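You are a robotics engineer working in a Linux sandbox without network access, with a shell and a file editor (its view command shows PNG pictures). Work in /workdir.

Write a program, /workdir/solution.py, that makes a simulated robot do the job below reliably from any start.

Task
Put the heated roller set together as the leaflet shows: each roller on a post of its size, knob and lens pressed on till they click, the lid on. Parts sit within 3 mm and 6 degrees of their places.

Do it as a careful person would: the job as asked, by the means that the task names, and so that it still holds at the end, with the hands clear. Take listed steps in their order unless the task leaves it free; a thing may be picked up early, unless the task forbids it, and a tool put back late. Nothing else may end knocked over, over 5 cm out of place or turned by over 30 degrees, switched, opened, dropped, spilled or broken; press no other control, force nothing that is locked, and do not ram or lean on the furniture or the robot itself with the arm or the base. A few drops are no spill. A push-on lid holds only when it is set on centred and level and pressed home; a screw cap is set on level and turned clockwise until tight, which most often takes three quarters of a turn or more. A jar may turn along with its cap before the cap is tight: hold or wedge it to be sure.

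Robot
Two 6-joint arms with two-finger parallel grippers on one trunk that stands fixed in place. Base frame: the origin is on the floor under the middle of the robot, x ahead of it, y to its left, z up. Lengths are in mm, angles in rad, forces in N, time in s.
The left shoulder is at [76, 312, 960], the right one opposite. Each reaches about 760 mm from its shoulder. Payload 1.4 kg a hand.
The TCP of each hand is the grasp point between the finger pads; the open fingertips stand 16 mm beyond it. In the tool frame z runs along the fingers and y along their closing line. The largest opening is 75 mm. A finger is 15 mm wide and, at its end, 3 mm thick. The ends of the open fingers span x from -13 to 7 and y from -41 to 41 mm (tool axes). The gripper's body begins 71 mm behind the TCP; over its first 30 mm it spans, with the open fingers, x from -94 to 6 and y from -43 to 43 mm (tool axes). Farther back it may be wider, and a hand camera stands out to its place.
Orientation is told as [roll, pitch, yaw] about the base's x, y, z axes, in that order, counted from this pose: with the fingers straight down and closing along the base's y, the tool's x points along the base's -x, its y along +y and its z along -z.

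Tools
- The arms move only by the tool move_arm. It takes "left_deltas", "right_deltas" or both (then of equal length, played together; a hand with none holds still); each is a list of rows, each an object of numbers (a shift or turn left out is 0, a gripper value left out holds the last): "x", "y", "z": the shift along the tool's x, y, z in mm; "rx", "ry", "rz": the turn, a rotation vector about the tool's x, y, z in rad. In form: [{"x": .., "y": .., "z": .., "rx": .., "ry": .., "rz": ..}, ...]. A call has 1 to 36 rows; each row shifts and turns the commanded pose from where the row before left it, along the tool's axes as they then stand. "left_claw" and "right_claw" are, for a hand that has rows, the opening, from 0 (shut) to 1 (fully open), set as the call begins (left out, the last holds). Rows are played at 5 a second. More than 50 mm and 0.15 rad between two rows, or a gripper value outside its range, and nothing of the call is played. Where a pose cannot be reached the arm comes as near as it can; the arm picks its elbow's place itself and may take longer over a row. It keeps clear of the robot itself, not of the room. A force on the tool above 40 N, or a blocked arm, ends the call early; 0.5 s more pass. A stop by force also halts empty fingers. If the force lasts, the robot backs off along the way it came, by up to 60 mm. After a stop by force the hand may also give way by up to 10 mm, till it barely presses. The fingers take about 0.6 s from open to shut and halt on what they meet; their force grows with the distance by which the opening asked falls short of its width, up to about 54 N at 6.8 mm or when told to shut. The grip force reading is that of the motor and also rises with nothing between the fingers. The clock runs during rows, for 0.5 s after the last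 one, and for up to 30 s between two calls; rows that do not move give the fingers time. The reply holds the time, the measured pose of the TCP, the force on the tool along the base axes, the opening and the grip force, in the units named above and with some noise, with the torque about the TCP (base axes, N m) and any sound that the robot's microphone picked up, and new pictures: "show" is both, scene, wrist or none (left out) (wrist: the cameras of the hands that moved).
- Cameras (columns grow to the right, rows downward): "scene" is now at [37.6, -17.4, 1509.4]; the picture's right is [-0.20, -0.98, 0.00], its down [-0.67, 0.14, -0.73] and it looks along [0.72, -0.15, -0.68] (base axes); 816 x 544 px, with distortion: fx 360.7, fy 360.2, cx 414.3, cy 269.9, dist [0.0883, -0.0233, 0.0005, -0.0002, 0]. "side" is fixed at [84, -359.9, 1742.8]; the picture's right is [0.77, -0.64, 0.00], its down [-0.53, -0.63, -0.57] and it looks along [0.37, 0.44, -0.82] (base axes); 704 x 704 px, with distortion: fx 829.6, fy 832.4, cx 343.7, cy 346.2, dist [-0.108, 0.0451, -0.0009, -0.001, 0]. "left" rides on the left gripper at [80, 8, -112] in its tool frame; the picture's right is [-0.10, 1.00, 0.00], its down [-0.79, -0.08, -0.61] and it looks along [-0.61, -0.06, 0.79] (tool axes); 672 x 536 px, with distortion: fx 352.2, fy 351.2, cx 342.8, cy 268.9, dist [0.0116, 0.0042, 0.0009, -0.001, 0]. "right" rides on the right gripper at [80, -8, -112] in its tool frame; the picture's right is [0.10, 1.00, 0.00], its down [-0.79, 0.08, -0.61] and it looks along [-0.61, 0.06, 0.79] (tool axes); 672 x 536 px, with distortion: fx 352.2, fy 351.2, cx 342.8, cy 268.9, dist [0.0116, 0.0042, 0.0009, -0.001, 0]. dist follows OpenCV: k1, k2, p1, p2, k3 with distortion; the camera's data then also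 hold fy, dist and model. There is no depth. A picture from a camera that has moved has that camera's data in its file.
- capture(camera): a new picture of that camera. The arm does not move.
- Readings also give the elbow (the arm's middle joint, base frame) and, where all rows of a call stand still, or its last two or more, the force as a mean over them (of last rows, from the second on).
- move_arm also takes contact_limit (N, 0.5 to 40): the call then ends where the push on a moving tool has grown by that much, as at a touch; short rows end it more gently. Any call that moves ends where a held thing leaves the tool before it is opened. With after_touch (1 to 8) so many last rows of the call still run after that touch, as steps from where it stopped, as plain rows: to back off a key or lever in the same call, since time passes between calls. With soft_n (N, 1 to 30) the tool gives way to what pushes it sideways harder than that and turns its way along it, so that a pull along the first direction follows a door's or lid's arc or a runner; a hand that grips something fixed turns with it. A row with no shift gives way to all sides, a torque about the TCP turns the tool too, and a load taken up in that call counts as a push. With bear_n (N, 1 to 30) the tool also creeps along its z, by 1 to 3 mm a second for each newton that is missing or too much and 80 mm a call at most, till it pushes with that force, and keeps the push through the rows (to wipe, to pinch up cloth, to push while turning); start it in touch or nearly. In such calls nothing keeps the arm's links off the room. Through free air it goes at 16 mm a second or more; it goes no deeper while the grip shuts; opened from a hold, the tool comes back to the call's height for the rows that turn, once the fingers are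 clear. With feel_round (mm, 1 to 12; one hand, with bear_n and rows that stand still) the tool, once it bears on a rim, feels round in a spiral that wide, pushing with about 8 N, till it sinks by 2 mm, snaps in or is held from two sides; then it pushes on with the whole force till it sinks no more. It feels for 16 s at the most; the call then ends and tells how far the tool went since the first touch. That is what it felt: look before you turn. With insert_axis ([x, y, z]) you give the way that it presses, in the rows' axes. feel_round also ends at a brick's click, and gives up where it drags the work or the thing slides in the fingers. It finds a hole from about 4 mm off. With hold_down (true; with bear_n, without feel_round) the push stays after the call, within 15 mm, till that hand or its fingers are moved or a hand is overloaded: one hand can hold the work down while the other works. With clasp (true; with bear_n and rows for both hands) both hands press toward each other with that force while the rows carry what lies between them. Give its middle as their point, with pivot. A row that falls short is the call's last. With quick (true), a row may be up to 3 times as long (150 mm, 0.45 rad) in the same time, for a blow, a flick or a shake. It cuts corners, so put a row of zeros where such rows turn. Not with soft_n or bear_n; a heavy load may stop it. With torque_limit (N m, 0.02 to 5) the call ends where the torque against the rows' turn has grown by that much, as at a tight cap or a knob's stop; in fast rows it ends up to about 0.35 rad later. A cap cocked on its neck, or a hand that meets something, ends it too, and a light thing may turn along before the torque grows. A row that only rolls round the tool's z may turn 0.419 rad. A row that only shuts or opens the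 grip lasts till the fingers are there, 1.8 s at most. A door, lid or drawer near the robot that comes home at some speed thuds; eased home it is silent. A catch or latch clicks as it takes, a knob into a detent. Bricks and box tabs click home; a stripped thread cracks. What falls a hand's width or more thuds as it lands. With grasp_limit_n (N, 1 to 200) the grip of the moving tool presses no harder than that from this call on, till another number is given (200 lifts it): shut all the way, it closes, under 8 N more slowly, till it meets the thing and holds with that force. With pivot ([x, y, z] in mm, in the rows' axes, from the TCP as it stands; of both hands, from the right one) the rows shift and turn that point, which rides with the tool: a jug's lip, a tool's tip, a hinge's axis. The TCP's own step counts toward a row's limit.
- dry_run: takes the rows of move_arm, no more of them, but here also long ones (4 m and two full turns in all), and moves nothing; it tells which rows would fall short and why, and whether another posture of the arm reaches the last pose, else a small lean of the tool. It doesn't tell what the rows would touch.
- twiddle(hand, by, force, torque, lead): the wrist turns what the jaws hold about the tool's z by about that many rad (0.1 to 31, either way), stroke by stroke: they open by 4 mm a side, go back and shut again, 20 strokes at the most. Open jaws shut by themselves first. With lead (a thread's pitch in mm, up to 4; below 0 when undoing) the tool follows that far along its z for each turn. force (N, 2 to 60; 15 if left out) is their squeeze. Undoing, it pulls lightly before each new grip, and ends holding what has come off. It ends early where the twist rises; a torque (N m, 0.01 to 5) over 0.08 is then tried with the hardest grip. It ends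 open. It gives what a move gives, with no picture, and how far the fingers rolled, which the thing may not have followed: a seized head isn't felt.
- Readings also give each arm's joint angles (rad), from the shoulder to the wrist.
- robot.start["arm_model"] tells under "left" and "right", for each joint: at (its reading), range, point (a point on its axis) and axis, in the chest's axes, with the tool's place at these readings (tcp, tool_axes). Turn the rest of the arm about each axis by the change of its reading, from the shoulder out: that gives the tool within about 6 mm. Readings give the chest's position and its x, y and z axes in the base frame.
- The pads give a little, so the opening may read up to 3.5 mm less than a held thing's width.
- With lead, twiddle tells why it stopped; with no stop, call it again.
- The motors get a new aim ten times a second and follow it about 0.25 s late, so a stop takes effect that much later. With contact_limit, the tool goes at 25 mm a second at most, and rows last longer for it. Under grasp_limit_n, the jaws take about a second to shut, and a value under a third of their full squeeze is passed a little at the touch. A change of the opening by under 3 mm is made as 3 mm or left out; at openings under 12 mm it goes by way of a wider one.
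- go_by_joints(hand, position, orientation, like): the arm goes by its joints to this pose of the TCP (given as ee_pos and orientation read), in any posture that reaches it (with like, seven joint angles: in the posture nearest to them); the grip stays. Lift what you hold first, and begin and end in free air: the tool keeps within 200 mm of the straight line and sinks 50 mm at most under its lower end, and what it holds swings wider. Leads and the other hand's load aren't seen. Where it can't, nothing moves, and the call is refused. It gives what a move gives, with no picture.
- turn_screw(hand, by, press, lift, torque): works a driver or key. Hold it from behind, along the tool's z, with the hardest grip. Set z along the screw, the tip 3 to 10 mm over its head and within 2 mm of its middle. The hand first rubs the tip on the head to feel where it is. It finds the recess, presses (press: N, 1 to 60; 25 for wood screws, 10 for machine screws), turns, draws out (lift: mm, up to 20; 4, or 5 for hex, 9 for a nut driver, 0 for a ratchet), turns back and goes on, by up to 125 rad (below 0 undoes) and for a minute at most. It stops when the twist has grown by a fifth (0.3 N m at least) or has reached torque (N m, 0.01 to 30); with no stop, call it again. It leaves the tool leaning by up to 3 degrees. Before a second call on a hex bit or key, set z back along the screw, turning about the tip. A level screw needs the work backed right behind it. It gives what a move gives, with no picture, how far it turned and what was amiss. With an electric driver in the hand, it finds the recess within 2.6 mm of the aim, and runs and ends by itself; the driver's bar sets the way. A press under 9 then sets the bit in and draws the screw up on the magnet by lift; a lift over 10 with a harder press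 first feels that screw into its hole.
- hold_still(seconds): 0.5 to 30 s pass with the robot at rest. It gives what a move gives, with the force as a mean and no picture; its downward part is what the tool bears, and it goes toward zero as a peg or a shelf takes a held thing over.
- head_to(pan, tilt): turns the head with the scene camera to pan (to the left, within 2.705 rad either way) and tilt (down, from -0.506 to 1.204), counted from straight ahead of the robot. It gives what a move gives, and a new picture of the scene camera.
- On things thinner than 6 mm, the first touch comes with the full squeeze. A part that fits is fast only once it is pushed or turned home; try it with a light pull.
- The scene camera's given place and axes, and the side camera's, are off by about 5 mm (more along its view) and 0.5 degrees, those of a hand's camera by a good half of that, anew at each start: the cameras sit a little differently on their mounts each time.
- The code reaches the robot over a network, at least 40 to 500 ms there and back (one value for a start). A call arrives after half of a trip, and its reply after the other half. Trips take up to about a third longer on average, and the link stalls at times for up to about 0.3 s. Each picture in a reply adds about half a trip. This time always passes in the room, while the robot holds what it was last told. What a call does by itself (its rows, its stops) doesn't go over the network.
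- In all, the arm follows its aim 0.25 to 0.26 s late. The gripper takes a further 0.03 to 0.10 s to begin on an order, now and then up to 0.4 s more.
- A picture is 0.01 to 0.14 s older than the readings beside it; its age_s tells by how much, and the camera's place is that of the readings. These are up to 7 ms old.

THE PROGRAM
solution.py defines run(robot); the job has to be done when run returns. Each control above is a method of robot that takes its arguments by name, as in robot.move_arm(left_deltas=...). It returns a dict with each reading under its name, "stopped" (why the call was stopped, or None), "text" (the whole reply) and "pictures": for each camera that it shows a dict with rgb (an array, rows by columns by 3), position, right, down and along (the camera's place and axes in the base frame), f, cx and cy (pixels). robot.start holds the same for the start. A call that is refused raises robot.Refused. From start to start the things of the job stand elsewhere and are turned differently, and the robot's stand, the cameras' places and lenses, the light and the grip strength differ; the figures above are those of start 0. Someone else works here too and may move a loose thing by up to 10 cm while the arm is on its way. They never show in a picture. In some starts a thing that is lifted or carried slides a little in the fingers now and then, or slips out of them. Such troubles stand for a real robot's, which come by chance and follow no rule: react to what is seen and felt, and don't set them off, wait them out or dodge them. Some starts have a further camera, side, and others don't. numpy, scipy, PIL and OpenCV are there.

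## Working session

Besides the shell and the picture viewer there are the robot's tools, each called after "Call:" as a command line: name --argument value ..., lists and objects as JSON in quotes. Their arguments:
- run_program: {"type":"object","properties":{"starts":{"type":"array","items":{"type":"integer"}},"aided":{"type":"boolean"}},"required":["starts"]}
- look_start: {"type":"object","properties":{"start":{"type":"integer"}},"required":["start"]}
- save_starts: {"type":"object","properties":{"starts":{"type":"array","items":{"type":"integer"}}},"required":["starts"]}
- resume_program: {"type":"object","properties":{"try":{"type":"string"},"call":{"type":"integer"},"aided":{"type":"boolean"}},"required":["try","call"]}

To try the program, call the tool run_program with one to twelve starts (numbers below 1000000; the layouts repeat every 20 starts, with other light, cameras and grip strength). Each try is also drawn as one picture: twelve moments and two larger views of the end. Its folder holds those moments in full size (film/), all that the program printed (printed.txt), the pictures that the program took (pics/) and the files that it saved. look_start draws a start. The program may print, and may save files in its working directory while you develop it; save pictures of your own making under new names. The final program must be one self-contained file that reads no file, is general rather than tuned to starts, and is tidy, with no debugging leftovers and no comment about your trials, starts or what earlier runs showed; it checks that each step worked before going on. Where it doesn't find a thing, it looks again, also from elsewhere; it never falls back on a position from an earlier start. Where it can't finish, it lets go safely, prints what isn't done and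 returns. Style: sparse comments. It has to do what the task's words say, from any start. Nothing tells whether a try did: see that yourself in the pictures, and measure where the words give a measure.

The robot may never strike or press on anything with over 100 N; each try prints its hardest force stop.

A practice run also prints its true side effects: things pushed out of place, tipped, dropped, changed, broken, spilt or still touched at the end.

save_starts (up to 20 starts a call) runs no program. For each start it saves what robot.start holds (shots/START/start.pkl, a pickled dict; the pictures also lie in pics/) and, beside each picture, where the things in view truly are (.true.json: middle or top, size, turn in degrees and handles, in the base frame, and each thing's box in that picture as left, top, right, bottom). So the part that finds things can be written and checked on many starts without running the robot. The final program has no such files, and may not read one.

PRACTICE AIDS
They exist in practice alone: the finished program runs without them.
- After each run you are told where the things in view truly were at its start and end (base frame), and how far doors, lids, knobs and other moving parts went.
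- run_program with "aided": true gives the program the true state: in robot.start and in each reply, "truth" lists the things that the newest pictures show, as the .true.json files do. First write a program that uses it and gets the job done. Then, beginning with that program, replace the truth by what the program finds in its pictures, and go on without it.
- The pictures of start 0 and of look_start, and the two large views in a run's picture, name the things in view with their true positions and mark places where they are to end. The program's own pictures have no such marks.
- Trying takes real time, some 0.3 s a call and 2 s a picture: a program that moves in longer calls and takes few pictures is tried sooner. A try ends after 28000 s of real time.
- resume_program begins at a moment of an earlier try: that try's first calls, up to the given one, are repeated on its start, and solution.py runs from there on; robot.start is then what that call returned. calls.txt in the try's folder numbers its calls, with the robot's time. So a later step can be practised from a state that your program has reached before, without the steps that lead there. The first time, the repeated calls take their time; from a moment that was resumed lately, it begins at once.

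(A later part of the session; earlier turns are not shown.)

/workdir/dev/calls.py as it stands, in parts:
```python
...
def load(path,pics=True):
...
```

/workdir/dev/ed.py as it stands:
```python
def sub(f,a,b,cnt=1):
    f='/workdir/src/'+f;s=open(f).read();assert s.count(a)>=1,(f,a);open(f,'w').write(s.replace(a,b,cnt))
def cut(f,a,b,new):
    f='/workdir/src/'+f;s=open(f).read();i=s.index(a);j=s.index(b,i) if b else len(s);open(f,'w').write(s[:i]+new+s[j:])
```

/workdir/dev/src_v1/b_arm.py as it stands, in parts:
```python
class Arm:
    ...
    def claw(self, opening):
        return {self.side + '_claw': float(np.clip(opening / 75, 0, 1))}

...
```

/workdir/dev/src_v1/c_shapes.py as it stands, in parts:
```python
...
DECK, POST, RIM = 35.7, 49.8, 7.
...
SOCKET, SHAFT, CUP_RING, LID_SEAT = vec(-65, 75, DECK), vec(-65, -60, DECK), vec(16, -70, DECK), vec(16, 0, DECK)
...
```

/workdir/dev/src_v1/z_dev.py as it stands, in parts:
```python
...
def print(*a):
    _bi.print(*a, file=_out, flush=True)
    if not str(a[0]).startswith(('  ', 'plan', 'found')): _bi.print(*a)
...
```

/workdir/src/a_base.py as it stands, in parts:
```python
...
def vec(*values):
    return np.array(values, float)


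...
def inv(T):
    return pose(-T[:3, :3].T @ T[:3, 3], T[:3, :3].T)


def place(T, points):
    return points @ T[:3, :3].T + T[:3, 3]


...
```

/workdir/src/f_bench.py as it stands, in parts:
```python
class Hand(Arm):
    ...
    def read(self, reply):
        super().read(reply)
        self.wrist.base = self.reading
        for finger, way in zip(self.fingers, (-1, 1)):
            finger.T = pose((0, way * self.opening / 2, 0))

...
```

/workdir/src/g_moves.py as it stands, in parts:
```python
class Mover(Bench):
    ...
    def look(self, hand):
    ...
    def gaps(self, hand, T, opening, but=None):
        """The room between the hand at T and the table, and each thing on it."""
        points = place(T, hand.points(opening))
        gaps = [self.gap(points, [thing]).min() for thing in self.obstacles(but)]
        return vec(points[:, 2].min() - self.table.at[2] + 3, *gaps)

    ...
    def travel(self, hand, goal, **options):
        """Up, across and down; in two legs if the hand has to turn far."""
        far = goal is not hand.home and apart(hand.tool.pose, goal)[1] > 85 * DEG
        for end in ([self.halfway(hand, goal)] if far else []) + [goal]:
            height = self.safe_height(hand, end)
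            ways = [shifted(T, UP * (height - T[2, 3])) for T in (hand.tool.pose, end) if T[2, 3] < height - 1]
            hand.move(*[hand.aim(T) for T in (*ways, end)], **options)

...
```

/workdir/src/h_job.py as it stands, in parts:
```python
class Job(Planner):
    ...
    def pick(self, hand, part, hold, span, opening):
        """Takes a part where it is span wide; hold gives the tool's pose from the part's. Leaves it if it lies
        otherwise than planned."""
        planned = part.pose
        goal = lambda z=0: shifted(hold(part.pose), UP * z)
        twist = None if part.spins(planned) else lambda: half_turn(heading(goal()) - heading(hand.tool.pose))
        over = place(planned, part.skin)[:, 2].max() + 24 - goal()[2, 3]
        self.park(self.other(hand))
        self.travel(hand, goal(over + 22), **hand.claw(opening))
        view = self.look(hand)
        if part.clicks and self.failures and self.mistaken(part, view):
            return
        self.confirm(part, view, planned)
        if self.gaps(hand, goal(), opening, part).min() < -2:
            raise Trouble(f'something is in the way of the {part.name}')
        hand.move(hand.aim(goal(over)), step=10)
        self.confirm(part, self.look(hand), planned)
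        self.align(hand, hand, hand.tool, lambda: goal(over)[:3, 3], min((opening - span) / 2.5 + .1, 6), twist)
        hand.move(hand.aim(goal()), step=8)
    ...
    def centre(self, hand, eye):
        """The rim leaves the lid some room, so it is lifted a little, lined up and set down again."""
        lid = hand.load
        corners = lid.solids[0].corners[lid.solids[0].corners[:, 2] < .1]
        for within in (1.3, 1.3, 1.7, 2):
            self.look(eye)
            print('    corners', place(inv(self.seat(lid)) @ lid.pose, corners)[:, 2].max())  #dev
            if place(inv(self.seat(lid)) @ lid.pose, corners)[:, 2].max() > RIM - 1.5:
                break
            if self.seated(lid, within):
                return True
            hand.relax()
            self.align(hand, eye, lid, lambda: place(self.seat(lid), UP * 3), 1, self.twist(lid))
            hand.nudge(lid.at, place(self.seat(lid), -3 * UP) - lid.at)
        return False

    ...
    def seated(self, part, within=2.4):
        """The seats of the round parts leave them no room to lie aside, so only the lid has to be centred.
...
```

```bash
cd /workdir; grep -nE "^plan|^Try|^DROP|landed|postures|STOPPED|took" runs/030_start1/log.txt | cut -c1-170; for s in 6 3; do grep -nE "^plan (lens|knob|resc)|^Try|^DROP|landed|postures|STOPPED|took" runs/030_start$s/log.txt | cut -c1-170; done
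```

```text
1:     took turn_camera 97 621
4:plan large roller left 3.2 [48.  -3.8 -5.1] False
7:Trying again: the large roller is not where it was.
9:plan large roller left 3.7 [56.  -5.6 -5.2] False
16:     took slide_load 146 161
26:plan large roller left 2.7 [ 36.  -12.8  -5.8] False
42:plan medium roller left 3.6 [ 52.  -21.    0.4] False
60:plan medium roller left 2.9 [ 36.  -27.9  -0.7] False
76:plan small roller left 3.7 [ 52.  -37.1  -3.5] False
92:plan small roller left 3.1 [ 40.  -41.7  -5.1] False
110:plan pin cup left 5.0 [ 52.  -47.8  11.9] False
131:plan lens right 7.0 [28.  13.3 34.7] (array([522.2,  -2.3, 748.6]), -11)
138:DROP lens 67 36 20
139:  landed [([551.0, -184.0, 755.0], 90, -144.0)]
140:Trying again: the lens has slipped out.
166:plan lens right 20.1 [-48.  -53.2  59.2] (array([482.2, 186. , 755.9]), -121)
168:    postures 23 -4 12 23
176:     took turn_camera 186 207
178:plan lens left 11.7 [  52.  -125.4   -5.1] (array([507.2, 252.7, 746.3]), -5)
181:    postures 6 6 20 20
182:plan lens left 20.9 [-130.   -14.7   84.6] (array([478.1, 262.3, 753. ]), -95)
184:    postures -4 -7 -3 39
185:plan lens left 12.2 [  52.  -121.    -5.1] (array([507.2, 252.7, 745.8]), -5)
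187:    postures 23 8 6 23
196:plan lens left 4.4 [20.  -4.6 -4.2] False
198:    postures 35 36 26 36
213:plan press left 20.0 -4.220109420169648
227:plan knob left 4.7 [ 48.  -39.8 -18.7] False
234:DROP knob 53 99 16
235:  landed [([511.0, -144.0, 757.0], 180, 27.0)]
236:Trying again: the knob has slipped out.
240:plan knob left 4.4 [ 40.  -42.6 -18.7] False
242:    postures 50 47 94 94
243:plan knob left 15.9 [-130.   -42.6   84.6] (array([478. , 261.6, 758.5]), -95)
245:    postures 99 45 97 99
254:plan knob left 7.7 [ 60.  -93.9 -18.6] False
256:    postures 39 2 0 41
273:plan press left 28.0 -18.464034639295363
285:plan lid right 8.7 [ 52.    2.4 -14. ] (array([552.2, -47.3, 746.8]), -14)
297:plan lid left 3.8 [ 48.  -14.8   2.2] False
354:Trying again: the left hand could not be lined up.
359:plan lid left 4.6 [ 48.  -36.4   2.2] False
422:     took slide_load 198 219
425:Trying again: the left hand could not be lined up.
433:plan lid left 5.9 [ 48.  -36.3   2.3] False
118:plan lens right 7.0 [28.  12.1 41.6] (array([493. ,  58.8, 748.7]), -7)
125:DROP lens 66 327 14
126:  landed [([589.0, -163.0, 755.0], 90, 171.0)]
127:Trying again: the lens has slipped out.
137:plan rescue right 19.4 [ 570.7 -170.7  763.9    0.3    2.3   -0.1]
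139:    postures 39 -4 -10 39
143:Trying again: the lens is not where it was.
162:plan lens right 12.6 [  52.  -102.3   41.6] (array([493. ,  58.8, 749.1]), -7)
164:    postures 15 4 8 15
174:plan lens left 4.4 [ 20.  -30.2 -10.4] False
176:    postures 32 33 30 33
207:plan knob right 4.5 [44.  18.7 39. ] False
214:DROP knob 60 101 10
215:  landed [([530.0, -142.0, 761.0], 90, 111.0)]
216:Trying again: the knob has slipped out.
220:plan knob left 4.5 [ 48.  -46.4 -24.6] False
222:    postures 17 5 10 46
223:plan knob right 11.2 [-48.   19.8  56. ] (array([468. , 186.3, 764.6]), -124)
225:    postures 40 12 9 50
226:plan knob right 11.1 [-48.   16.9  71. ] (array([466. , 187.3, 764.2]), -109)
228:    postures 54 7 -7 54
237:plan knob left 7.7 [  60.  -109.1  -24.6] False
239:    postures 61 -1 -5 61
118:plan lens right 7.0 [24.  13.2 37.6] (array([513.4,  25.7, 746.6]), -10)
125:DROP lens 62 270 25
126:  landed [([582.0, -209.0, 755.0], 92, -91.0)]
127:Trying again: the lens has slipped out.
132:plan lens right 7.0 [32.  11.5 37.6] (array([513.4,  25.7, 746.8]), -10)
134:    postures -1 -1 5 23
135:plan lens right 19.0 [-48.   -5.5  60.4] (array([488.1, 214.2, 753.6]), -120)
137:    postures 21 4 18 27
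146:plan lens left 12.1 [  52.  -123.3   -6. ] (array([513.4, 265.7, 747.1]), -6)
148:    postures 8 8 7 27
149:plan lens left 18.3 [  90.    62.3 -104.6] (array([485.8, 215.1, 755.5]), -105)
151:    postures 38 13 25 38
160:plan lens left 12.1 [  52.  -103.8   -6. ] (array([513.4, 265.7, 748.7]), -6)
162:    postures 22 19 20 24
171:plan lens left 4.4 [20.  -6.1 -8.7] False
173:    postures 34 32 32 34
209:plan knob right 4.5 [48.  19.5 39.3] False
216:DROP knob 41 1 27
217:  landed [([559.0, -139.0, 757.0], 0, -178.0)]
218:Trying again: the knob has slipped out.
222:plan knob left 4.7 [ 52. -43. -23.] False
224:    postures 60 55 31 60
```

```bash
cd /workdir; sed -n 297,470p runs/030_start1/log.txt | cut -c1-200 | sed -E 's/(lar|med|sma|pin|len|kno):[0-9]+\/[0-9.]+ ?//g' | head -135
```

```text
plan lid left 3.8 [ 48.  -14.8   2.2] False
    look #357 l [-6.9 24.3  6.7 -2.9 -1.6 -0. ] [-0.1  1.6 -1.1] lid:301/0.8
    look #359 l [-8.  25.1  6.5 -3.1 -1.9  0.1] [-0.8  2.4 -1. ] lid:260/0.8
    align [ 1.  -0.9  0.9] -0.1
    grasp miss [ 0.3 -0.8  1.8]
    opening 69.5
    look #362 l [-8.  25.4  6.3 -3.1 -1.8  0.1] [-0.8  2.6 -1.1] lid:242/0.9
    look #365 r [-27.2   9.5   1.9  -0.2  -7.1  -3.8] [-3.2 -0.2 -2.9] hea:18/0.7 lid:147/0.7 | err [ 2.1  2.  -2. ] tilt 1/1.7
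    look #368 r [-27.5   9.2   1.6  -0.2  -7.   -3.8] [-3.5 -0.4 -3.2] hea:18/0.6 lid:142/0.7 | err [ 2.1  1.  -1.2] tilt 0/0.6
    align [-1.4  1.2 -0.6] 0.0
    look #370 r [-27.6   9.2   1.5  -0.2  -7.   -3.8] [-3.6 -0.5 -3.2] hea:18/0.7 lid:140/0.7 | err [ 1.8  1.  -1.9] tilt 0/0.2
    align [0.6 0.  0.6] 0.1
    dipped [ 0.6  0.5 -5. ]
    look #375 r [-27.8   9.4   1.4  -0.2  -7.   -3.8] [-3.7 -0.3 -3.3] hea:18/0.7 lid:128/0.8 | err [ 1.3  1.7 -1.6] tilt 1/0.2
    align [-0.6  0.5 -4. ] 0.3
    dipped [ 0.5  0.2 -5.2]
    down [-0.6  2.1 -2.7] [-0.1 -0.2] [ 0.6 -0.2  3.8]
    look #379 r [-27.9   9.6   1.3  -0.2  -6.9  -3.8] [-3.9 -0.1 -3.4] hea:18/0.7 lid:68/0.9 | err [ 2.5  3.4 -3.1] tilt 1/0.2
    corners -1.2883384744354196
    seated? [ 1.7  2.4 -1.5] [-0.2 -0. ] -0.1 (np.int64(68), np.float64(0.9411764705882353))
    align [ 2.8  3.1 -2.8] -0.2
    look #386 r [-28.1   9.6   1.2  -0.2  -6.9  -3.7] [-4.  -0.1 -3.4] hea:18/0.7 lid:91/0.8 | err [ 1.9  2.9 -1.7] tilt 1/0.7
    align [ 1.   1.4 -1.2] 0.2
    look #392 r [-28.3   9.7   1.4  -0.2  -7.   -3.8] [-4.2 -0.  -3.3] hea:18/0.7 lid:115/0.9 | err [ 1.5  3.2 -2.8] tilt 2/1.9
    align [ 0.8 -3.3  1.8] 0.3
    look #398 r [-28.3   9.8   1.4  -0.2  -7.   -3.8] [-4.2  0.1 -3.3] hea:18/0.7 lid:121/0.7 | err [ 1.9  3.5 -1.9] tilt 1/1.1
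    align [ 1.  -0.4  1.7] -0.0
    look #400 r [-28.3   9.9   1.4  -0.2  -7.   -3.8] [-4.2  0.1 -3.2] hea:18/0.7 lid:123/0.7 | err [ 1.3  3.  -2.3] tilt 1/1.2
    corners 6.448496410437768
    look #405 r [-28.3   9.9   1.3  -0.1  -7.   -3.8] [-4.2  0.2 -3.3] hea:18/0.7 lid:131/0.8 | err [ 0.6  2.2 -1.4] tilt 1/0.5
    align [-0.6 -0.1  1.2] -0.1
    dipped [-3.1 -0.1 -9.9]
    down [-0.1  2.2 -1.8] [ 0.1 -0.3] [-0.4  0.5  0.9]
    look #410 r [-28.4  10.1   1.2  -0.2  -6.9  -3.8] [-4.2  0.3 -3.3] hea:18/0.7 lid:71/1.0 | err [ 1.5  3.  -2. ] tilt 1/0.3
    corners 0.11516224862747204
    seated? [ 1.5  2.2 -0.5] [ 0.  -0.3] 0.0 (np.int64(71), np.float64(0.9859154929577465))
    align [ 2.3  2.  -2. ] -0.2
    look #417 r [-28.4  10.2   1.2  -0.2  -6.9  -3.8] [-4.3  0.5 -3.3] hea:18/0.7 lid:72/0.9 | err [ 1.2  1.9 -1.2] tilt 1/0.1
    align [ 1.1  1.  -1.7] 0.0
    look #423 r [-28.6  10.4   1.1  -0.2  -6.9  -3.8] [-4.4  0.6 -3.3] hea:18/0.7 lid:72/0.9 | err [ 2.2  2.2 -1.8] tilt 1/0.2
    align [ 1.1  1.1 -1.3] -0.0
    look #429 r [-28.5  10.5   1.1  -0.2  -6.9  -3.8] [-4.3  0.7 -3.3] hea:18/0.7 lid:84/0.8 | err [ 1.9  2.4 -2.3] tilt 1/0.3
    align [ 0.7  1.2 -0.7] -0.1
    look #431 r [-28.5  10.6   1.1  -0.1  -6.9  -3.7] [-4.3  0.8 -3.3] hea:18/0.7 lid:71/1.0 | err [ 1.8  3.3 -2.4] tilt 1/0.7
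    corners 0.5764906268632262
    seated? [ 1.5  1.8 -0.9] [0.4 0.6] 0.2 (np.int64(71), np.float64(0.971830985915493))
    align [ 1.6  2.8 -2.7] -0.3
    look #438 r [-28.5  10.7   1.2  -0.2  -6.9  -3.8] [-4.3  0.9 -3.2] hea:18/0.7 lid:104/0.8 | err [ 2.6  3.6 -1.7] tilt 2/2.3
    align [ 1.1 -4.   0.9] 0.1
    look #444 r [-28.5  10.7   1.3  -0.1  -6.9  -3.7] [-4.3  0.9 -3.1] hea:18/0.7 lid:91/0.8 | err [ 2.3  3.9 -2.6] tilt 2/2.0
    align [ 0.8 -3.5 -0. ] 0.4
    look #450 r [-28.5  10.8   1.4  -0.1  -6.9  -3.7] [-4.3  1.  -3. ] hea:18/0.7 lid:89/0.9 | err [ 2.4  4.1 -1.8] tilt 2/1.7
    align [ 1.  -3.1 -0.2] 0.3
    look #456 r [-28.7  10.9   1.4  -0.1  -6.9  -3.7] [-4.5  1.1 -2.9] hea:18/0.7 lid:95/0.8 | err [ 2.6  3.6 -2.6] tilt 1/1.6
    align [ 1.3 -2.5 -0. ] 0.1
    look #462 r [-28.7  11.    1.4  -0.1  -6.9  -3.7] [-4.5  1.2 -2.8] hea:18/0.7 lid:105/0.7 | err [ 3.2  4.1 -2.3] tilt 1/1.4
    align [ 2.  -1.9  0.2] -0.0
Trying again: the left hand could not be lined up.
    look #465 l [-2.3 24.8  2.6 -2.8 -1.5  0. ] [-1.   1.  -0.7] lid:243/0.9 | err [ 1.7 -1.2 -0.2] tilt 5/4.3
    down [ 0.1  4.5 -0. ] [ 0.1 -0.8] [-0.7  1.   2.4]
    look #471 l [-2.3 28.   3.5 -3.  -1.4  0.6] [-0.7  3.2  0.6] lid:285/0.9
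    look #473 l [-4.6 18.7 -0.6 -1.8 -2.  -0.7] [-0.7 -1.2 -3.9] hea:16/0.7 lid:146/1.0
plan lid left 4.6 [ 48.  -36.4   2.2] False
    look #475 l [-0.3 26.6 -0.2 -3.  -1.5  0.2] [ 0.4  2.  -2.7] lid:290/0.9
    look #477 l [-1.5 28.  -0.4 -3.1 -1.5  0.5] [ 0.   3.3 -2.3] lid:263/0.9
    align [4.4 2.2 2. ] -0.5
    look #480 l [-0.4 26.9  0.4 -3.  -1.3  0.4] [ 1.5  2.3 -1.5] lid:265/0.9
    align [-1.2 -0.1 -1.2] -0.4
    grasp miss [ 0.6 -0.4 -0.8]
    opening 69.5
    look #484 l [-1.1 26.9 -0.4 -3.  -1.3  0.4] [ 0.2  2.3 -2.3] lid:243/0.8
    look #487 r [-27.8   9.6   2.4  -0.2  -7.1  -3.7] [-2.9 -0.5 -2.2] hea:18/0.7 lid:141/0.7 | err [ 1.7  1.5 -0.8] tilt 2/1.7
    look #490 r [-27.9   9.5   2.1  -0.2  -7.1  -3.6] [-3.  -0.6 -2.5] hea:18/0.7 lid:134/0.6 | err [ 1.6  0.1 -1.4] tilt 1/1.8
    align [-0.8  1.4 -1.9] -0.1
    look #492 r [-28.    9.6   2.   -0.2  -7.1  -3.6] [-3.1 -0.5 -2.6] hea:18/0.7 lid:134/0.7 | err [ 2.2 -0.1 -1.1] tilt 1/1.7
    align [ 0.9  0.1 -1.6] -0.2
    dipped [ 0.8 -0.9 -5.7]
    look #496 r [-28.    9.9   2.1  -0.2  -7.   -3.6] [-3.1 -0.3 -2.6] hea:18/0.7 lid:128/0.8 | err [ 1.5  0.9 -0.7] tilt 0/0.2
    align [-0.7 -0.2  0.8] 0.5
    dipped [ -0.7  -0.2 -13.9]
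    down [-1.7  0.7 -2.3] [ 0.3 -0.3] [-0.7  0.8  2.4]
    look #500 r [-28.2  10.    1.9  -0.2  -7.   -3.6] [-3.2 -0.1 -2.7] hea:18/0.7 lid:67/1.0 | err [ 1.8  2.4 -2.4] tilt 1/0.2
    corners -0.4495659567887153
    seated? [ 0.6  1.5 -0.8] [ 0.2 -0.1] -0.3 (np.int64(67), np.float64(0.9701492537313433))
    align [ 1.3  1.  -2.6] 0.2
    look #507 r [-28.5  10.1   1.7  -0.1  -7.   -3.6] [-3.5 -0.  -2.8] hea:18/0.7 lid:70/0.9 | err [ 2.6  2.4 -1.3] tilt 1/0.3
    align [ 0.5  1.2 -1.7] 0.2
    look #513 r [-28.5  10.4   1.7  -0.2  -7.   -3.6] [-3.6  0.2 -2.8] hea:18/0.7 lid:86/0.8 | err [ 2.6  2.3 -2. ] tilt 1/0.4
    align [ 0.6  1.  -0.5] 0.2
    look #519 r [-28.6  10.5   1.8  -0.2  -7.   -3.6] [-3.6  0.3 -2.7] hea:18/0.7 lid:123/0.7 | err [ 1.9  3.3 -2.8] tilt 2/1.3
    align [ 1.1 -1.7  2.8] -0.3
    look #525 r [-28.6  10.6   1.9  -0.2  -7.   -3.6] [-3.6  0.4 -2.6] hea:18/0.7 lid:114/0.7 | err [ 2.5  2.6 -1.7] tilt 1/0.9
    align [ 0.5 -1.2  1.8] 0.0
    look #527 r [-28.7  10.6   1.9  -0.2  -7.   -3.6] [-3.7  0.4 -2.6] hea:18/0.7 lid:105/0.7 | err [ 2.   2.6 -1.9] tilt 1/0.9
    corners 6.265851710013834
    look #532 r [-28.8  10.6   1.9  -0.1  -7.   -3.6] [-3.7  0.4 -2.6] hea:18/0.7 lid:129/0.8 | err [ 2.2  2.7 -1.1] tilt 1/0.3
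    align [ 0.3 -1.6  1.4] 0.4
    look #536 r [-28.8  10.7   1.8  -0.1  -6.9  -3.6] [-3.7  0.4 -2.6] hea:18/0.7 lid:87/0.8 | err [ 1.6  2.9 -1.4] tilt 1/1.0
    align [-1.1  1.2 -9.9] 0.1
    look #542 r [-28.8  10.8   1.8  -0.1  -6.9  -3.6] [-3.7  0.6 -2.6] hea:18/0.7 lid:128/0.8 | err [ 1.6  2.7 -1.4] tilt 1/1.2
    align [-0.1 -0.8 -1.8] -0.1
    dipped [-1.2  1.  -8.1]
    down [0.6 0.6 0.5] [ 0.  -0.2] [1.6 0.7 3.2]
    look #546 r [-28.8  11.    1.8  -0.1  -6.9  -3.6] [-3.7  0.7 -2.6] hea:18/0.7 lid:69/0.9 | err [ 1.9  3.1 -1.3] tilt 1/0.2
    corners 1.7476814580635684
    seated? [0.9 1.3 1.3] [-0.  -0.2] -0.4 (np.int64(69), np.float64(0.9420289855072463))
    align [ 1.9  1.2 -0.2] 0.3
    look #553 r [-28.9  11.3   1.6  -0.1  -6.9  -3.6] [-3.9  1.  -2.7] hea:18/0.7 lid:69/0.9 | err [ 2.   1.9 -0.9] tilt 1/0.2
    align [ 1.1  1.  -1.3] 0.2
    look #559 r [-28.9  11.3   1.6  -0.1  -6.9  -3.6] [-3.9  1.  -2.8] hea:18/0.7 lid:69/0.9 | err [ 1.9  2.2 -1.1] tilt 1/0.0
    align [ 0.9  1.2 -1.5] 0.3
    look #565 r [-28.9  11.4   1.5  -0.1  -6.9  -3.6] [-3.9  1.1 -2.8] hea:18/0.7 lid:70/0.9 | err [ 1.9  1.3 -2.1] tilt 1/0.1
    align [ 0.9  1.2 -1.5] 0.3
    look #567 r [-29.   11.5   1.5  -0.1  -7.   -3.6] [-4.   1.2 -2.8] hea:18/0.7 lid:68/1.0 | err [ 2.1  1.5 -2.2] tilt 1/0.3
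    corners 0.9016625491494019
    seated? [1.  1.3 0.4] [0.1 0.3] -0.2 (np.int64(68), np.float64(0.9705882352941176))
    align [ 1.4  2.1 -1.8] 0.1
    look #574 r [-29.1  11.6   1.5  -0.1  -7.   -3.6] [-4.1  1.3 -2.8] hea:18/0.7 lid:85/0.8 | err [ 0.8  1.6 -0.6] tilt 1/0.6
    align [ 0.7  1.1 -1.1] 0.1
    look #580 r [-29.1  11.7   1.5  -0.1  -6.9  -3.6] [-4.1  1.4 -2.8] hea:18/0.8 lid:95/0.7 | err [ 0.8  1.8 -0.9] tilt 1/1.0
    align [ 0.6  1.  -0.3] 0.2
    look #584 r [-29.2  11.8   1.6  -0.1  -6.9  -3.6] [-4.2  1.4 -2.7] hea:18/0.7 lid:122/0.8 | err [ 0.3  1.9 -1.8] tilt 3/3.5
    align [ 1.6 -7.8  3.8] -0.3
    look #588 r [-29.2  11.9   1.7  -0.1  -6.9  -3.6] [-4.2  1.6 -2.6] hea:18/0.7 lid:124/0.8 | err [ 1.4  2.8 -1.4] tilt 6/6.0
    align [ 1.  -7.6  7.4] 0.5
     took slide_load 198 219
    look #592 r [-29.2  12.    1.7  -0.1  -6.9  -3.6] [-4.2  1.7 -2.6] hea:18/0.7 lid:128/0.8 | err [ 1.6  2.2 -2.3] tilt 8/8.0
    align [ 2.8 -5.9 10.7] -0.5
Trying again: the left hand could not be lined up.
    look #595 l [-2.  24.3  1.9 -2.7 -1.5  0. ] [-0.2 -0.  -0.2] lid:252/0.9 | err [-0.9 -3.7 -1.8] tilt 2/2.3
    down [-1.1  1.9 -2.1] [0.5 0.4] [-0.4 -0.7  5.8]
    look #601 l [-1.9 23.9  2.6 -3.  -1.2  0.4] [-0.2 -0.8  0.5] lid:258/0.9
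    look #603 l [-5.2 19.4 -1.1 -1.6 -1.9 -0.6] [-1.4 -0.7 -3.9] hea:16/0.7 lid:144/1.0
    look #606 r [-25.2  16.9  -0.4  -1.3  -7.5  -2.7] [-3.4  1.8 -3. ] 
      try lid [518.4 -43.  747.2] False 307.0 0.85
```

```bash
cd /workdir; cat dev/calls.py | head -20; python3 dev/calls.py 030_start0 172 178 | cut -c1-260
```

```text
import pickle,cv2
def load(path,pics=True):
    f=open(path,'rb');L=[]
    while True:
        try:n,k,r=pickle.load(f)
        except EOFError:return L
        if pics:
            for p in r['pictures'].values():p['rgb']=cv2.imdecode(p['rgb'],1)
        L.append((n,k,r))
```

```bash
cd /workdir; ls runs/028_start32 | head; for d in runs/029_* runs/030_* runs/02[5-7]_*; do echo $d $(grep -c corners $d/log.txt) $(grep -B1 -A1 -m1 "corners" $d/log.txt | sed -E 's/.*\| err/err/; s/\(np.*//; s/corners (-?[0-9]+\.[0-9]).*/c \1/' | tr '\n' ' ' | tr -s ' '); done; python3 -c "
import cv2
a=cv2.imread('runs/030_start1/o379.jpg');print(a.shape);cv2.imwrite('v/a.jpg',cv2.resize(a[330:760,270:800],None,fx=2,fy=2,interpolation=cv2.INTER_CUBIC))"
```

```text
calls.txt
film
film.png
pics
printed.txt
solution.py
runs/029_start36 1 err [ 1.3 0.4 -0.4] tilt 1/0.3 c 0.6 seated? [0.2 0.2 0.1] [0.1 0.3] 0.1
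runs/029_start38 2 err [ 1.3 1.9 -1.7] tilt 1/0.3 c 0.2 seated? [ 1.6 0.8 -0.2] [-0.3 0.1] 0.1
runs/029_start39 2 err [ 0.7 1.6 -1.9] tilt 1/0.5 c 0.5 seated? [ 0.5 1.3 -0.3] [0.3 0.3] 0.1
runs/029_start41 2 err [-1.1 -0.7 -0.4] tilt 1/0.3 c 1.7 seated? [-1.2 -0.9 1.1] [0.2 0.2] -0.3
runs/029_start42 2 err [ 1.4 0.7 -0.7] tilt 0/0.2 c 0.1 seated? [ 1.4 0.6 -0.2] [0.1 0.1] -0.1
runs/029_start43 1 err [ 0.8 1.3 -1.4] tilt 1/0.4 c 0.8 seated? [0. 0.1 0.2] [-0.3 0.2] -0.2
runs/030_start0 1 err [ 0.8 0.2 -1. ] tilt 1/0.4 c 1.2 seated? [-0.3 -0.1 0.5] [0.1 0.4] -0.2
runs/030_start1 14 err [ 2.5 3.4 -3.1] tilt 1/0.2 c -1.2 seated? [ 1.7 2.4 -1.5] [-0.2 -0. ] -0.1
runs/030_start3 2 err [ 1.7 1.7 -1.7] tilt 1/0.1 c 0.1 seated? [ 1.7 0.6 -0.1] [-0.1 0.1] -0.2
runs/030_start6 1 err [ 0.5 0.2 -0.7] tilt 0/0.3 c 0.2 seated? [ 0.3 1.2 -0.2] [0.2 0.1] -0.1
runs/025_start14 2 err [ 0.9 1.9 -1. ] tilt 0/0.1 c -0.3 seated? [ 0.9 1.9 -0.4] [0.1 0. ] 0.0
runs/025_start2 1 err [-0.3 0.1 -0.2] tilt 0/0.7 c 1.4 seated? [-0.8 0.9 0.4] [0.7 0.2] -0.4
runs/025_start5 1 err [ 1.2 1. -1. ] tilt 1/0.2 c 0.7 seated? [0.4 0.9 0.5] [-0.2 0.1] 0.0
runs/025_start9 0
runs/026_start1 7 err [ 2.1 3.1 -3.7] tilt 0/0.3 c -1.6 seated? [ 0.9 2.2 -2.1] [ 0.3 -0.1] -0.2
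runs/026_start11 1 err [ 0.8 0.9 -0.8] tilt 0/0.2 c 0.1 seated? [-0.3 0.7 -0.2] [0.1 0.2] -0.3
runs/026_start4 2 err [ 0.7 1.6 -1.6] tilt 1/0.2 c 0.4 seated? [ 0.8 1.5 -0. ] [-0.1 0.2] 0.1
runs/026_start6 1 err [ 0.5 1.1 -0.4] tilt 0/0.3 c 0.8 seated? [-0.7 -0.1 0.2] [0.2 0.3] -0.2
runs/027_start8 0
(804, 1008, 3)
```

View /workdir/v/a.jpg

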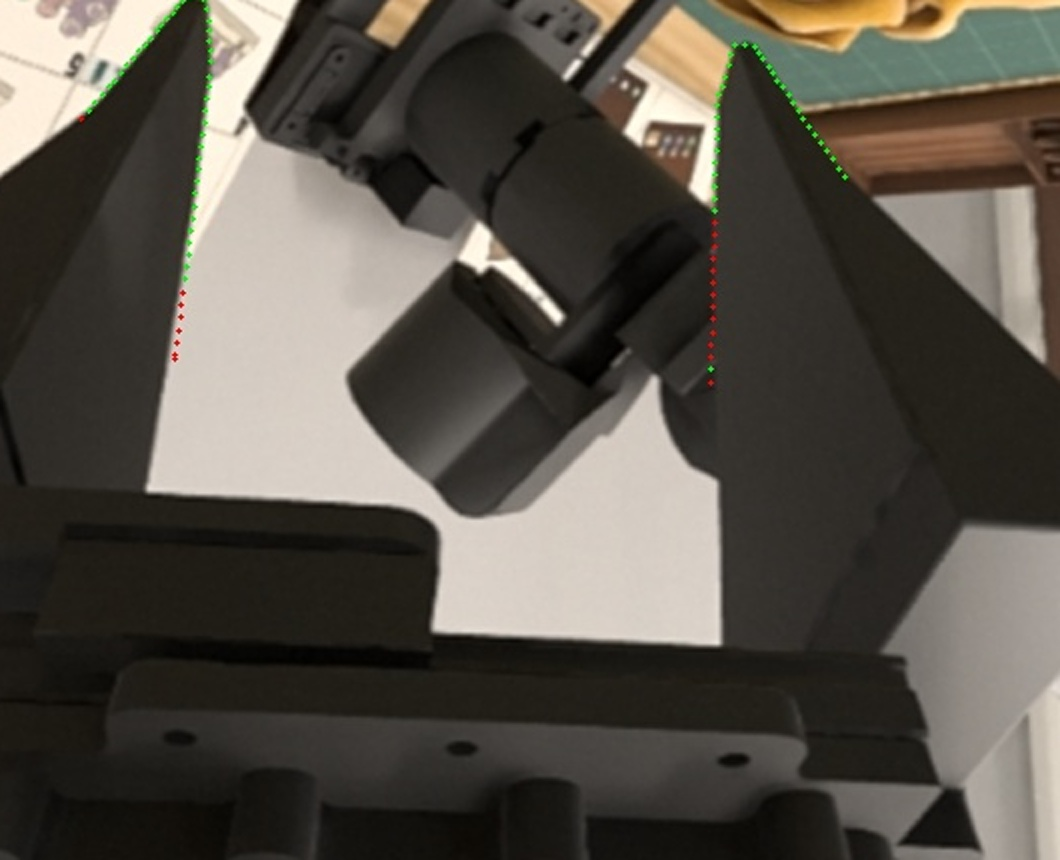

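```bash
cd /workdir; python3 -c "
import cv2
a=cv2.imread('runs/030_start1/o379.jpg');cv2.imwrite('v/a.jpg',cv2.resize(a[40:330,330:720],None,fx=2.6,fy=2.6,interpolation=cv2.INTER_CUBIC))"
```

```text
(no output)
```

View /workdir/v/a.jpg

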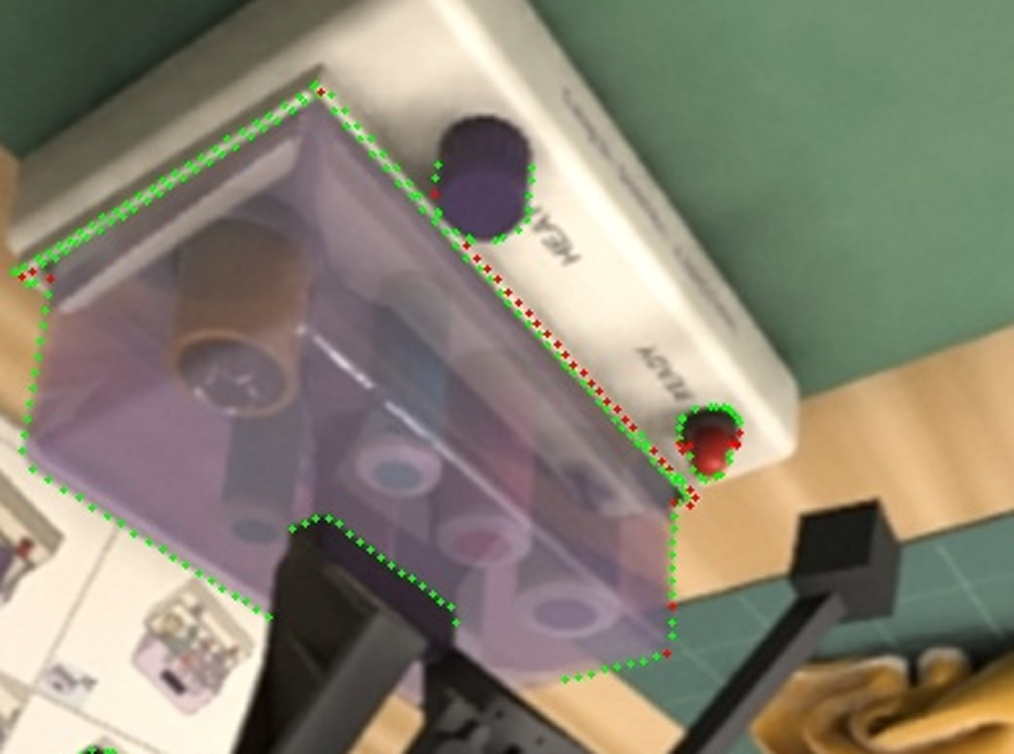

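```bash
cd /workdir/dev; python3 - <<'E'
from calls import *
import numpy as np
np.set_printoptions(precision=2,suppress=True,linewidth=200)
L=load('/workdir/runs/030_start0/calls.pkl',False)
for n in range(171,179):
    nm,k,r=L[n];rows=k.get('right_deltas') or []
    print(n,len(rows),{a:b for a,b in k.items() if 'deltas' not in a},np.array(r['right_ee_pos']),np.array(r['right_orientation']),np.array(r['right_joint angles']),np.array(r['right_force']),r['right_opening'])
for x in L[176][1]['right_deltas']:print(np.array(list(x.values())))
print(L[176][2]['text'][:400]);print(L[0][2]['arm_model']['right']['range'])
E
```

```text
171 6 {'right_claw': 0.0} [ 558.2 -201.   761.5] [-0.04 -0.49  0.25] [ 0.21  0.87  0.    1.52  0.26  1.59 -0.04] [-0.3 -0.1  1.9] 12.5
172 1 {'show': 'wrist'} [ 558.2 -201.   761.5] [-0.04 -0.49  0.25] [ 0.21  0.87  0.    1.52  0.26  1.59 -0.04] [ 0.  -0.9  2.8] 12.5
173 6 {} [ 557.5 -202.1  794.6] [-0.05 -0.49  0.25] [ 0.21  0.8   0.    1.49  0.36  1.6  -0.04] [ 0.6 -0.4 -1.8] 12.5
174 9 {} [ 541.3 -206.9  777.9] [-0.07 -0.01  0.26] [ 0.22  1.37  0.    0.42  1.34  1.64 -0.04] [ 4.4  1.2 -1.4] 12.5
175 6 {'right_claw': 0.47333333333333333} [ 547.9 -205.3  785.8] [-0.07 -0.04  0.26] [ 0.22  1.35  0.    0.43  1.32  1.64 -0.04] [ 3.7  0.5 -0.4] 35.3
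176 9 {'right_claw': 1.0} [ 462.5 -217.4  885. ] [-0.04 -0.28  0.25] [ 0.22  0.48  0.    1.6   0.78  1.6  -0.03] [-2.4 -0.5 -2. ] 74.9
177 3 {'right_claw': 1.0} [ 473.6 -214.9  899.1] [-0.04 -0.3   0.25] [ 0.22  0.5   0.    1.51  0.83  1.6  -0.03] [-2.4 -0.8  0.4] 74.9
178 1 {'show': 'wrist'} [ 473.6 -214.9  899.1] [-0.04 -0.3   0.25] [ 0.22  0.5   0.    1.51  0.83  1.6  -0.03] [-2.9 -1.2 -1. ] 74.9
[ -6.61  -2.92 -34.84   0.    -0.05   0.  ]
[14.08  4.38 -4.92 -0.02 -0.02  0.  ]
[ 13.43   1.04 -13.04  -0.01  -0.03   0.  ]
[ 13.05   1.15 -13.44  -0.01  -0.03   0.  ]
[ 12.66   1.12 -13.83  -0.01  -0.03   0.  ]
[ 12.23   1.17 -14.21  -0.01  -0.03   0.  ]
[ 11.8    1.22 -14.58  -0.01  -0.03   0.  ]
[0.]
[0.]
clock: 434.5
left_ee_pos: [283.5, 355.2, 1019.6]
left_orientation: [0.01, -0.192, 0.023]
left_force: [0.4, 0.3, -0.1]
left_mean force: [0.89, 0.07, -0.59]
left_ft_torque: [-0.01, 0.02, -0.01]
left_opening: 60.4
left_grasp_force: 0.0
left_joint angles: [-0.225, -0.159, 0.0, 1.798, 1.311, 1.543, -0.199]
left_elbow: [38.9, 295.0, 1220.7]
right_ee_pos: [462.5, -217.4, 885.0]
right_orientation: [-0.038
[[-2.58309, 3.01942], [-1.53589, 2.05949], [0.0, 0.0], [0.03491, 3.05433], [-1.53589, 1.53589], [0.03491, 3.10669], [-2.05949, 2.05949]]
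```

```bash
cd /workdir; cat > /tmp/e.py <<'E'
exec(open('dev/ed.py').read())
f='h_job.py'
sub(f,'''        """The rim leaves the lid some room, so it is lifted a little, lined up and set down again."""''',
'''        """The rim leaves the lid some room, so it is lifted a little, lined up and set down again. If it seems
        to lie below the deck, it is seen too far off, and its seat is taken to lie as far off."""''')
sub(f,'''                break
            if self.seated(lid, within):''','''                break
            foot, camera = place(inv(self.heater.pose), vec(lid.at, eye.camera.at))
            lid.seat = LID_SEAT + (foot - camera) * np.clip(foot[2] - DECK - .3, -2.5, 0) / (foot - camera)[2]
            if self.seated(lid, within):''')
E
python3 /tmp/e.py; sed -n 137,146p runs/030_start6/log.txt | cut -c1-200; n=$(sed -n 137,143p runs/030_start6/log.txt | grep -o 'look #[0-9]*' | grep -o '[0-9]*' | xargs printf 'runs/030_start6/o%03d.jpg '); echo $n; python3 dev/mont.py v/a.jpg 2 $n
```

```text
plan rescue right 19.4 [ 570.7 -170.7  763.9    0.3    2.3   -0.1]
    look #168 r [ 14.1 -17.4   3.6   2.5   3.6   1.2] [-3.5  1.1 -0.9] len:38/0.9 kno:36/0.9 lid:232/0.3
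    postures 39 -4 -10 39
     notice lens [0. 0. 0.]
     notice lid [0. 0. 0.]
    look #170 r [ 11.9 -20.3   5.2   2.9   3.4   1.5] [-4.4 -0.4  2.2] len:29/0.1 kno:85/0.9 lid:89/0.2
Trying again: the lens is not where it was.
     notice lid [22.1  6.5 -0.1]
    look #173 r [18.1 -9.3 -3.1  0.7  4.3  4.5] [-2.2  1.3 -1.8] hea:10/1.0 lar:13/1.0 lar:2/0.5 med:3/1.0 med:15/0.9 sma:26/0.9 pin:1/1.0 kno:36/0.9 lid:64/1.0
      try lens [ 570.3 -169.8  749. ] False 24.0 0.5
runs/030_start6/o168.jpg runs/030_start6/o170.jpg
```

View /workdir/v/a.jpg

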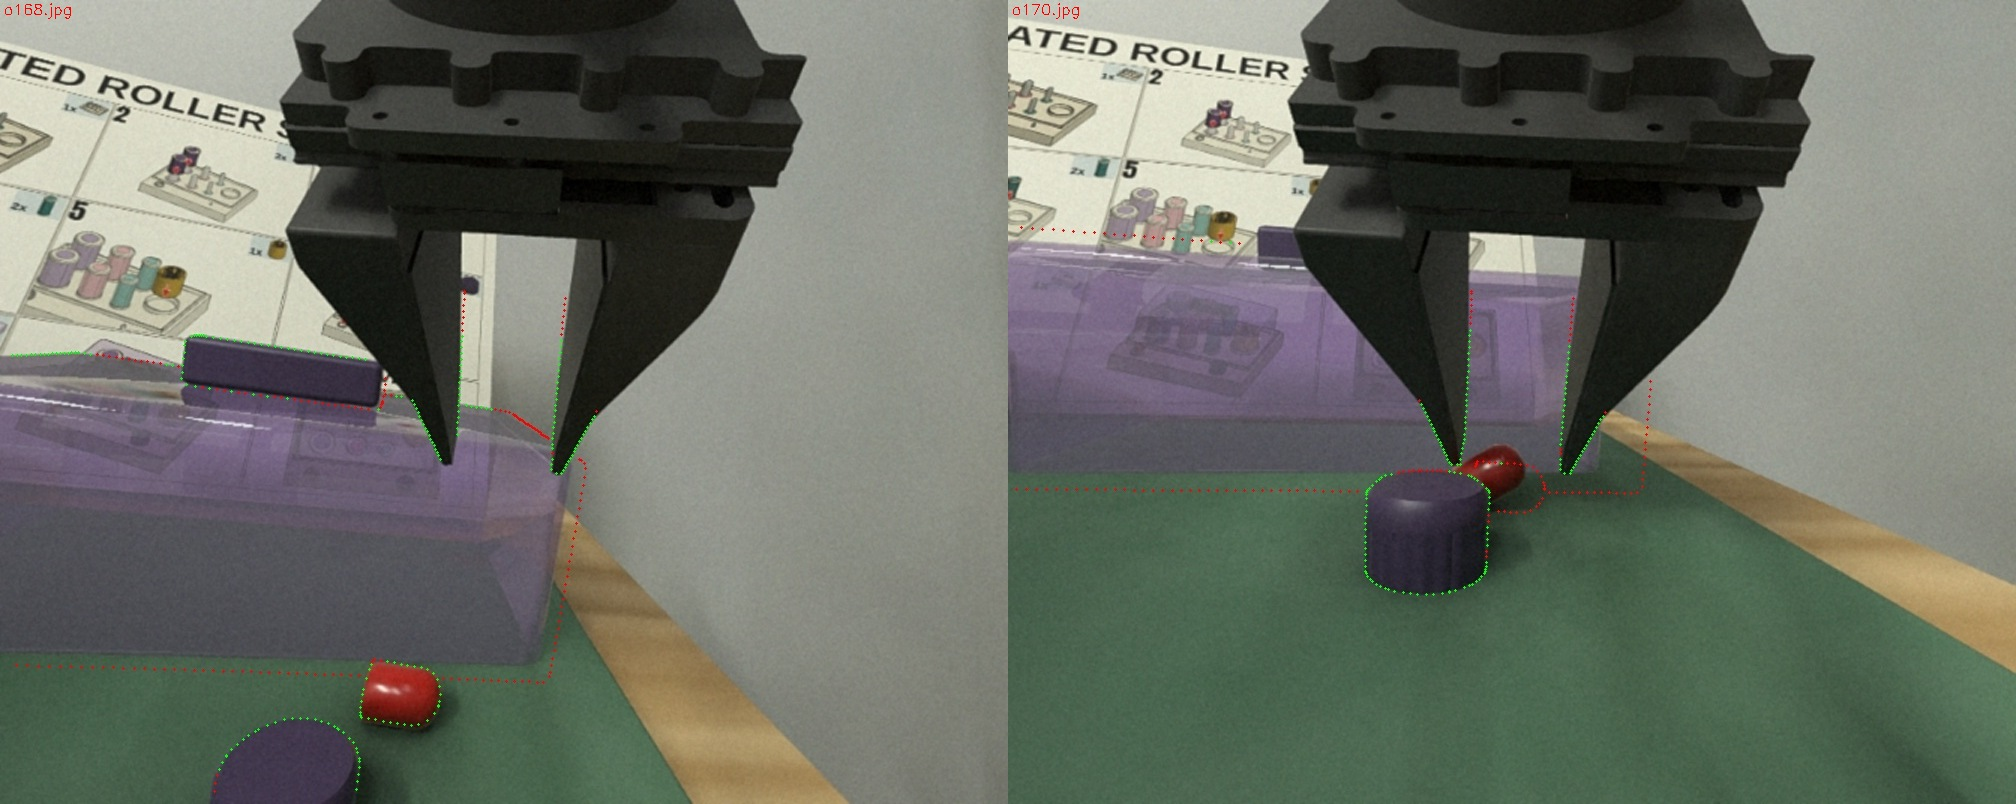

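```bash
cd /workdir; sed -n 127,137p runs/030_start6/log.txt | cut -c1-160;  sed -n 147,166p runs/030_start6/log.txt | cut -c1-160; cd dev; python3 - <<'E'
from calls import *
L=load('/workdir/runs/030_start6/calls.pkl',False)
for n in range(164,180):
    print(n,[(t['name'][-4:],t['centre'],t['tilt'],t['yaw']) for t in L[n][2].get('truth',[]) if t['name'][-3:] in('ens','lid')],L[n][2]['right_ee_pos'],L[n][2]['right_orientation'])
E
```

```text
Trying again: the lens has slipped out.
    look #164 r [17.1 -9.2 -2.7  0.3  4.4  4.4] [-2.4  0.4 -2.3] lar:1/1.0 med:7/0.9 med:10/0.9 sma:26/0.9 pin:7/1.0 kno:35/0.9 lid:125/0.9
      try lens [ 574.2 -170.2  749.1] False 22.0 0.36
      try lens [ 577.3 -179.3  755.9] 75 21.0 1.0
      try lens [ 581.5 -163.2  755.8] -104 23.0 1.0
      try lens [ 581.4 -163.3  755.8] -104 23.0 1.0
      try lens [ 577.3 -179.4  755.9] 76 21.0 0.95
      try lens [ 578.5 -180.   755.9] 82 22.0 0.91
      try lens [ 580.4 -162.9  755.8] -97 22.0 0.95
    look #166 r [18.6  2.3 -4.8 -2.1  4.   5.3] [-2.7  1.3 -3.1] len:21/1.0 kno:33/1.0 lid:74/0.9
plan rescue right 19.4 [ 570.7 -170.7  763.9    0.3    2.3   -0.1]
      try lens [ 571.9 -180.6  755.8] 75 23.0 0.91
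      try lens [ 576.4 -163.9  755.8] -105 23.0 1.0
      try lens [ 576.4 -163.9  755.8] -105 23.0 1.0
      try lens [ 571.9 -180.6  755.8] 75 23.0 0.91
      try lens [ 571.2 -180.1  755.8] 69 24.0 0.88
      try lens [ 577.4 -164.   755.7] -111 23.0 0.87
    look #175 r [20.8  2.9 -4.4 -1.8  3.7  5.1] [-2.1  1.2 -1.7] kno:36/0.9 lid:135/0.9
      try lens [ 571. -171.  749.] False 25.0 0.48
      try lens [ 572.7 -180.   755.8] 81 24.0 0.96
      try lens [ 575.4 -163.7  755.8] -100 24.0 1.0
      try lens [ 571.9 -179.3  755.8] 75 24.0 1.0
      try lens [ 575.8 -163.8  755.8] -104 24.0 1.0
      try lens [ 575.8 -163.9  755.8] -104 24.0 1.0
      try lens [ 571.8 -179.6  755.8] 75 24.0 0.96
    look #177 r [ 12.2 -18.5   0.9   2.6   3.7   3.4] [-3.1 -0.  -1.9] pin:11/0.9 len:23/1.0 kno:39/1.0 lid:163/1.0
plan lens right 12.6 [  52.  -102.3   41.6] (array([493. ,  58.8, 749.1]), -7)
    look #180 r [-16.9  -8.2  -6.4   2.7  -2.7   7.3] [-0.2  0.8 -5.2] len:34/0.9 kno:51/0.7 lid:120/0.7
    postures 15 4 8 15
    look #182 r [-18.2  -7.1  -6.9   2.   -2.8   7.3] [-2.1  0.7 -4.3] len:37/0.9 kno:58/0.8 lid:136/0.9
    align [-1.9 -1.2 -8.3] -0.1
164 [(' lid', [661.0, -110.0, 793.0], 0, -90.0), ('lens', [589.0, -163.0, 755.0], 90, 171.0)] [494.2, -208.4, 881.2] [-0.018, -0.37, 0.281]
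165 [(' lid', [661.0, -110.0, 793.0], 0, -90.0), ('lens', [589.0, -163.0, 755.0], 90, 171.0)] [499.3, -235.0, 880.2] [-0.019, -0.367, 0.717]
166 [(' lid', [661.0, -110.0, 793.0], 0, -90.0), ('lens', [589.0, -163.0, 755.0], 90, 171.0)] [499.4, -235.0, 880.3] [-0.019, -0.367, 0.719]
167 [(' lid', [668.0, -109.0, 793.0], 0, -88.0), ('lens', [589.0, -163.0, 755.0], 90, 171.0)] [593.9, -172.8, 843.6] [-0.12, -0.897, -0.12]
168 [(' lid', [669.0, -109.0, 793.0], 0, -88.0), ('lens', [589.0, -163.0, 755.0], 90, 171.0)] [594.0, -172.8, 843.5] [-0.12, -0.897, -0.12]
169 [(' lid', [684.0, -103.0, 793.0], 0, -88.0), ('lens', [589.0, -160.0, 757.0], 73, -177.0)] [582.8, -156.0, 790.6] [0.037, -0.869, -0.2]
170 [(' lid', [684.0, -103.0, 793.0], 0, -88.0), ('lens', [588.0, -157.0, 759.0], 57, -161.0)] [581.9, -153.0, 789.8] [0.054, -0.862, -0.202]
171 [(' lid', [684.0, -103.0, 793.0], 0, -88.0), ('lens', [585.0, -162.0, 755.0], 90, 166.0)] [576.7, -155.2, 831.2] [0.042, -0.847, -0.194]
172 [(' lid', [684.0, -103.0, 793.0], 0, -88.0), ('lens', [585.0, -162.0, 755.0], 90, 166.0)] [504.0, -158.5, 884.9] [0.05, -0.336, 0.311]
173 [(' lid', [684.0, -103.0, 793.0], 0, -88.0), ('lens', [585.0, -162.0, 755.0], 90, 166.0)] [503.8, -158.6, 884.8] [0.05, -0.336, 0.311]
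174 [(' lid', [684.0, -103.0, 793.0], 0, -88.0), ('lens', [585.0, -162.0, 755.0], 90, 166.0)] [523.6, -191.1, 879.1] [-0.011, -0.368, 0.801]
175 [(' lid', [684.0, -103.0, 793.0], 0, -88.0), ('lens', [585.0, -162.0, 755.0], 90, 166.0)] [523.7, -191.2, 879.1] [-0.009, -0.368, 0.801]
176 [(' lid', [684.0, -103.0, 793.0], 0, -88.0), ('lens', [585.0, -162.0, 755.0], 90, 166.0)] [524.3, -149.8, 880.1] [-0.05, -0.349, -0.058]
177 [(' lid', [684.0, -103.0, 793.0], 0, -88.0), ('lens', [585.0, -162.0, 755.0], 90, 166.0)] [524.4, -150.1, 880.2] [-0.052, -0.349, -0.057]
178 [(' lid', [684.0, -103.0, 793.0], 0, -88.0), ('lens', [585.0, -162.0, 755.0], 90, 166.0)] [297.5, -342.9, 1017.9] [0.026, -0.251, 0.063]
179 [(' lid', [684.0, -103.0, 793.0], 0, -88.0), ('lens', [585.0, -162.0, 755.0], 90, 166.0)] [585.5, -197.6, 799.8] [0.075, 0.59, -1.718]
```

```bash
cd /workdir; cat > /tmp/e.py <<'E'
exec(open('dev/ed.py').read())
f='h_job.py'
sub(f,'''        self.travel(hand, goal(over + 22), **hand.claw(opening))
        view = self.look(hand)
''','''        high = next((z for z in (22, 40, 60) if self.gaps(hand, goal(over + z), opening, part).min() > 9), 80)
        for z in sorted({high, 22}, reverse=True):  # close to other things, the first look is from above them
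            self.travel(hand, goal(over + z), **hand.claw(opening))
            view = self.look(hand)
        print('    high', high) if high > 22 else 0  #dev
''')
E
python3 /tmp/e.py; sed -i 's/^DROP = .*/DROP = (0, 3, 4, 6, 7)/' dev/drop.py; dev/mk.sh dev/drop.py
```

```text
(no output)
```

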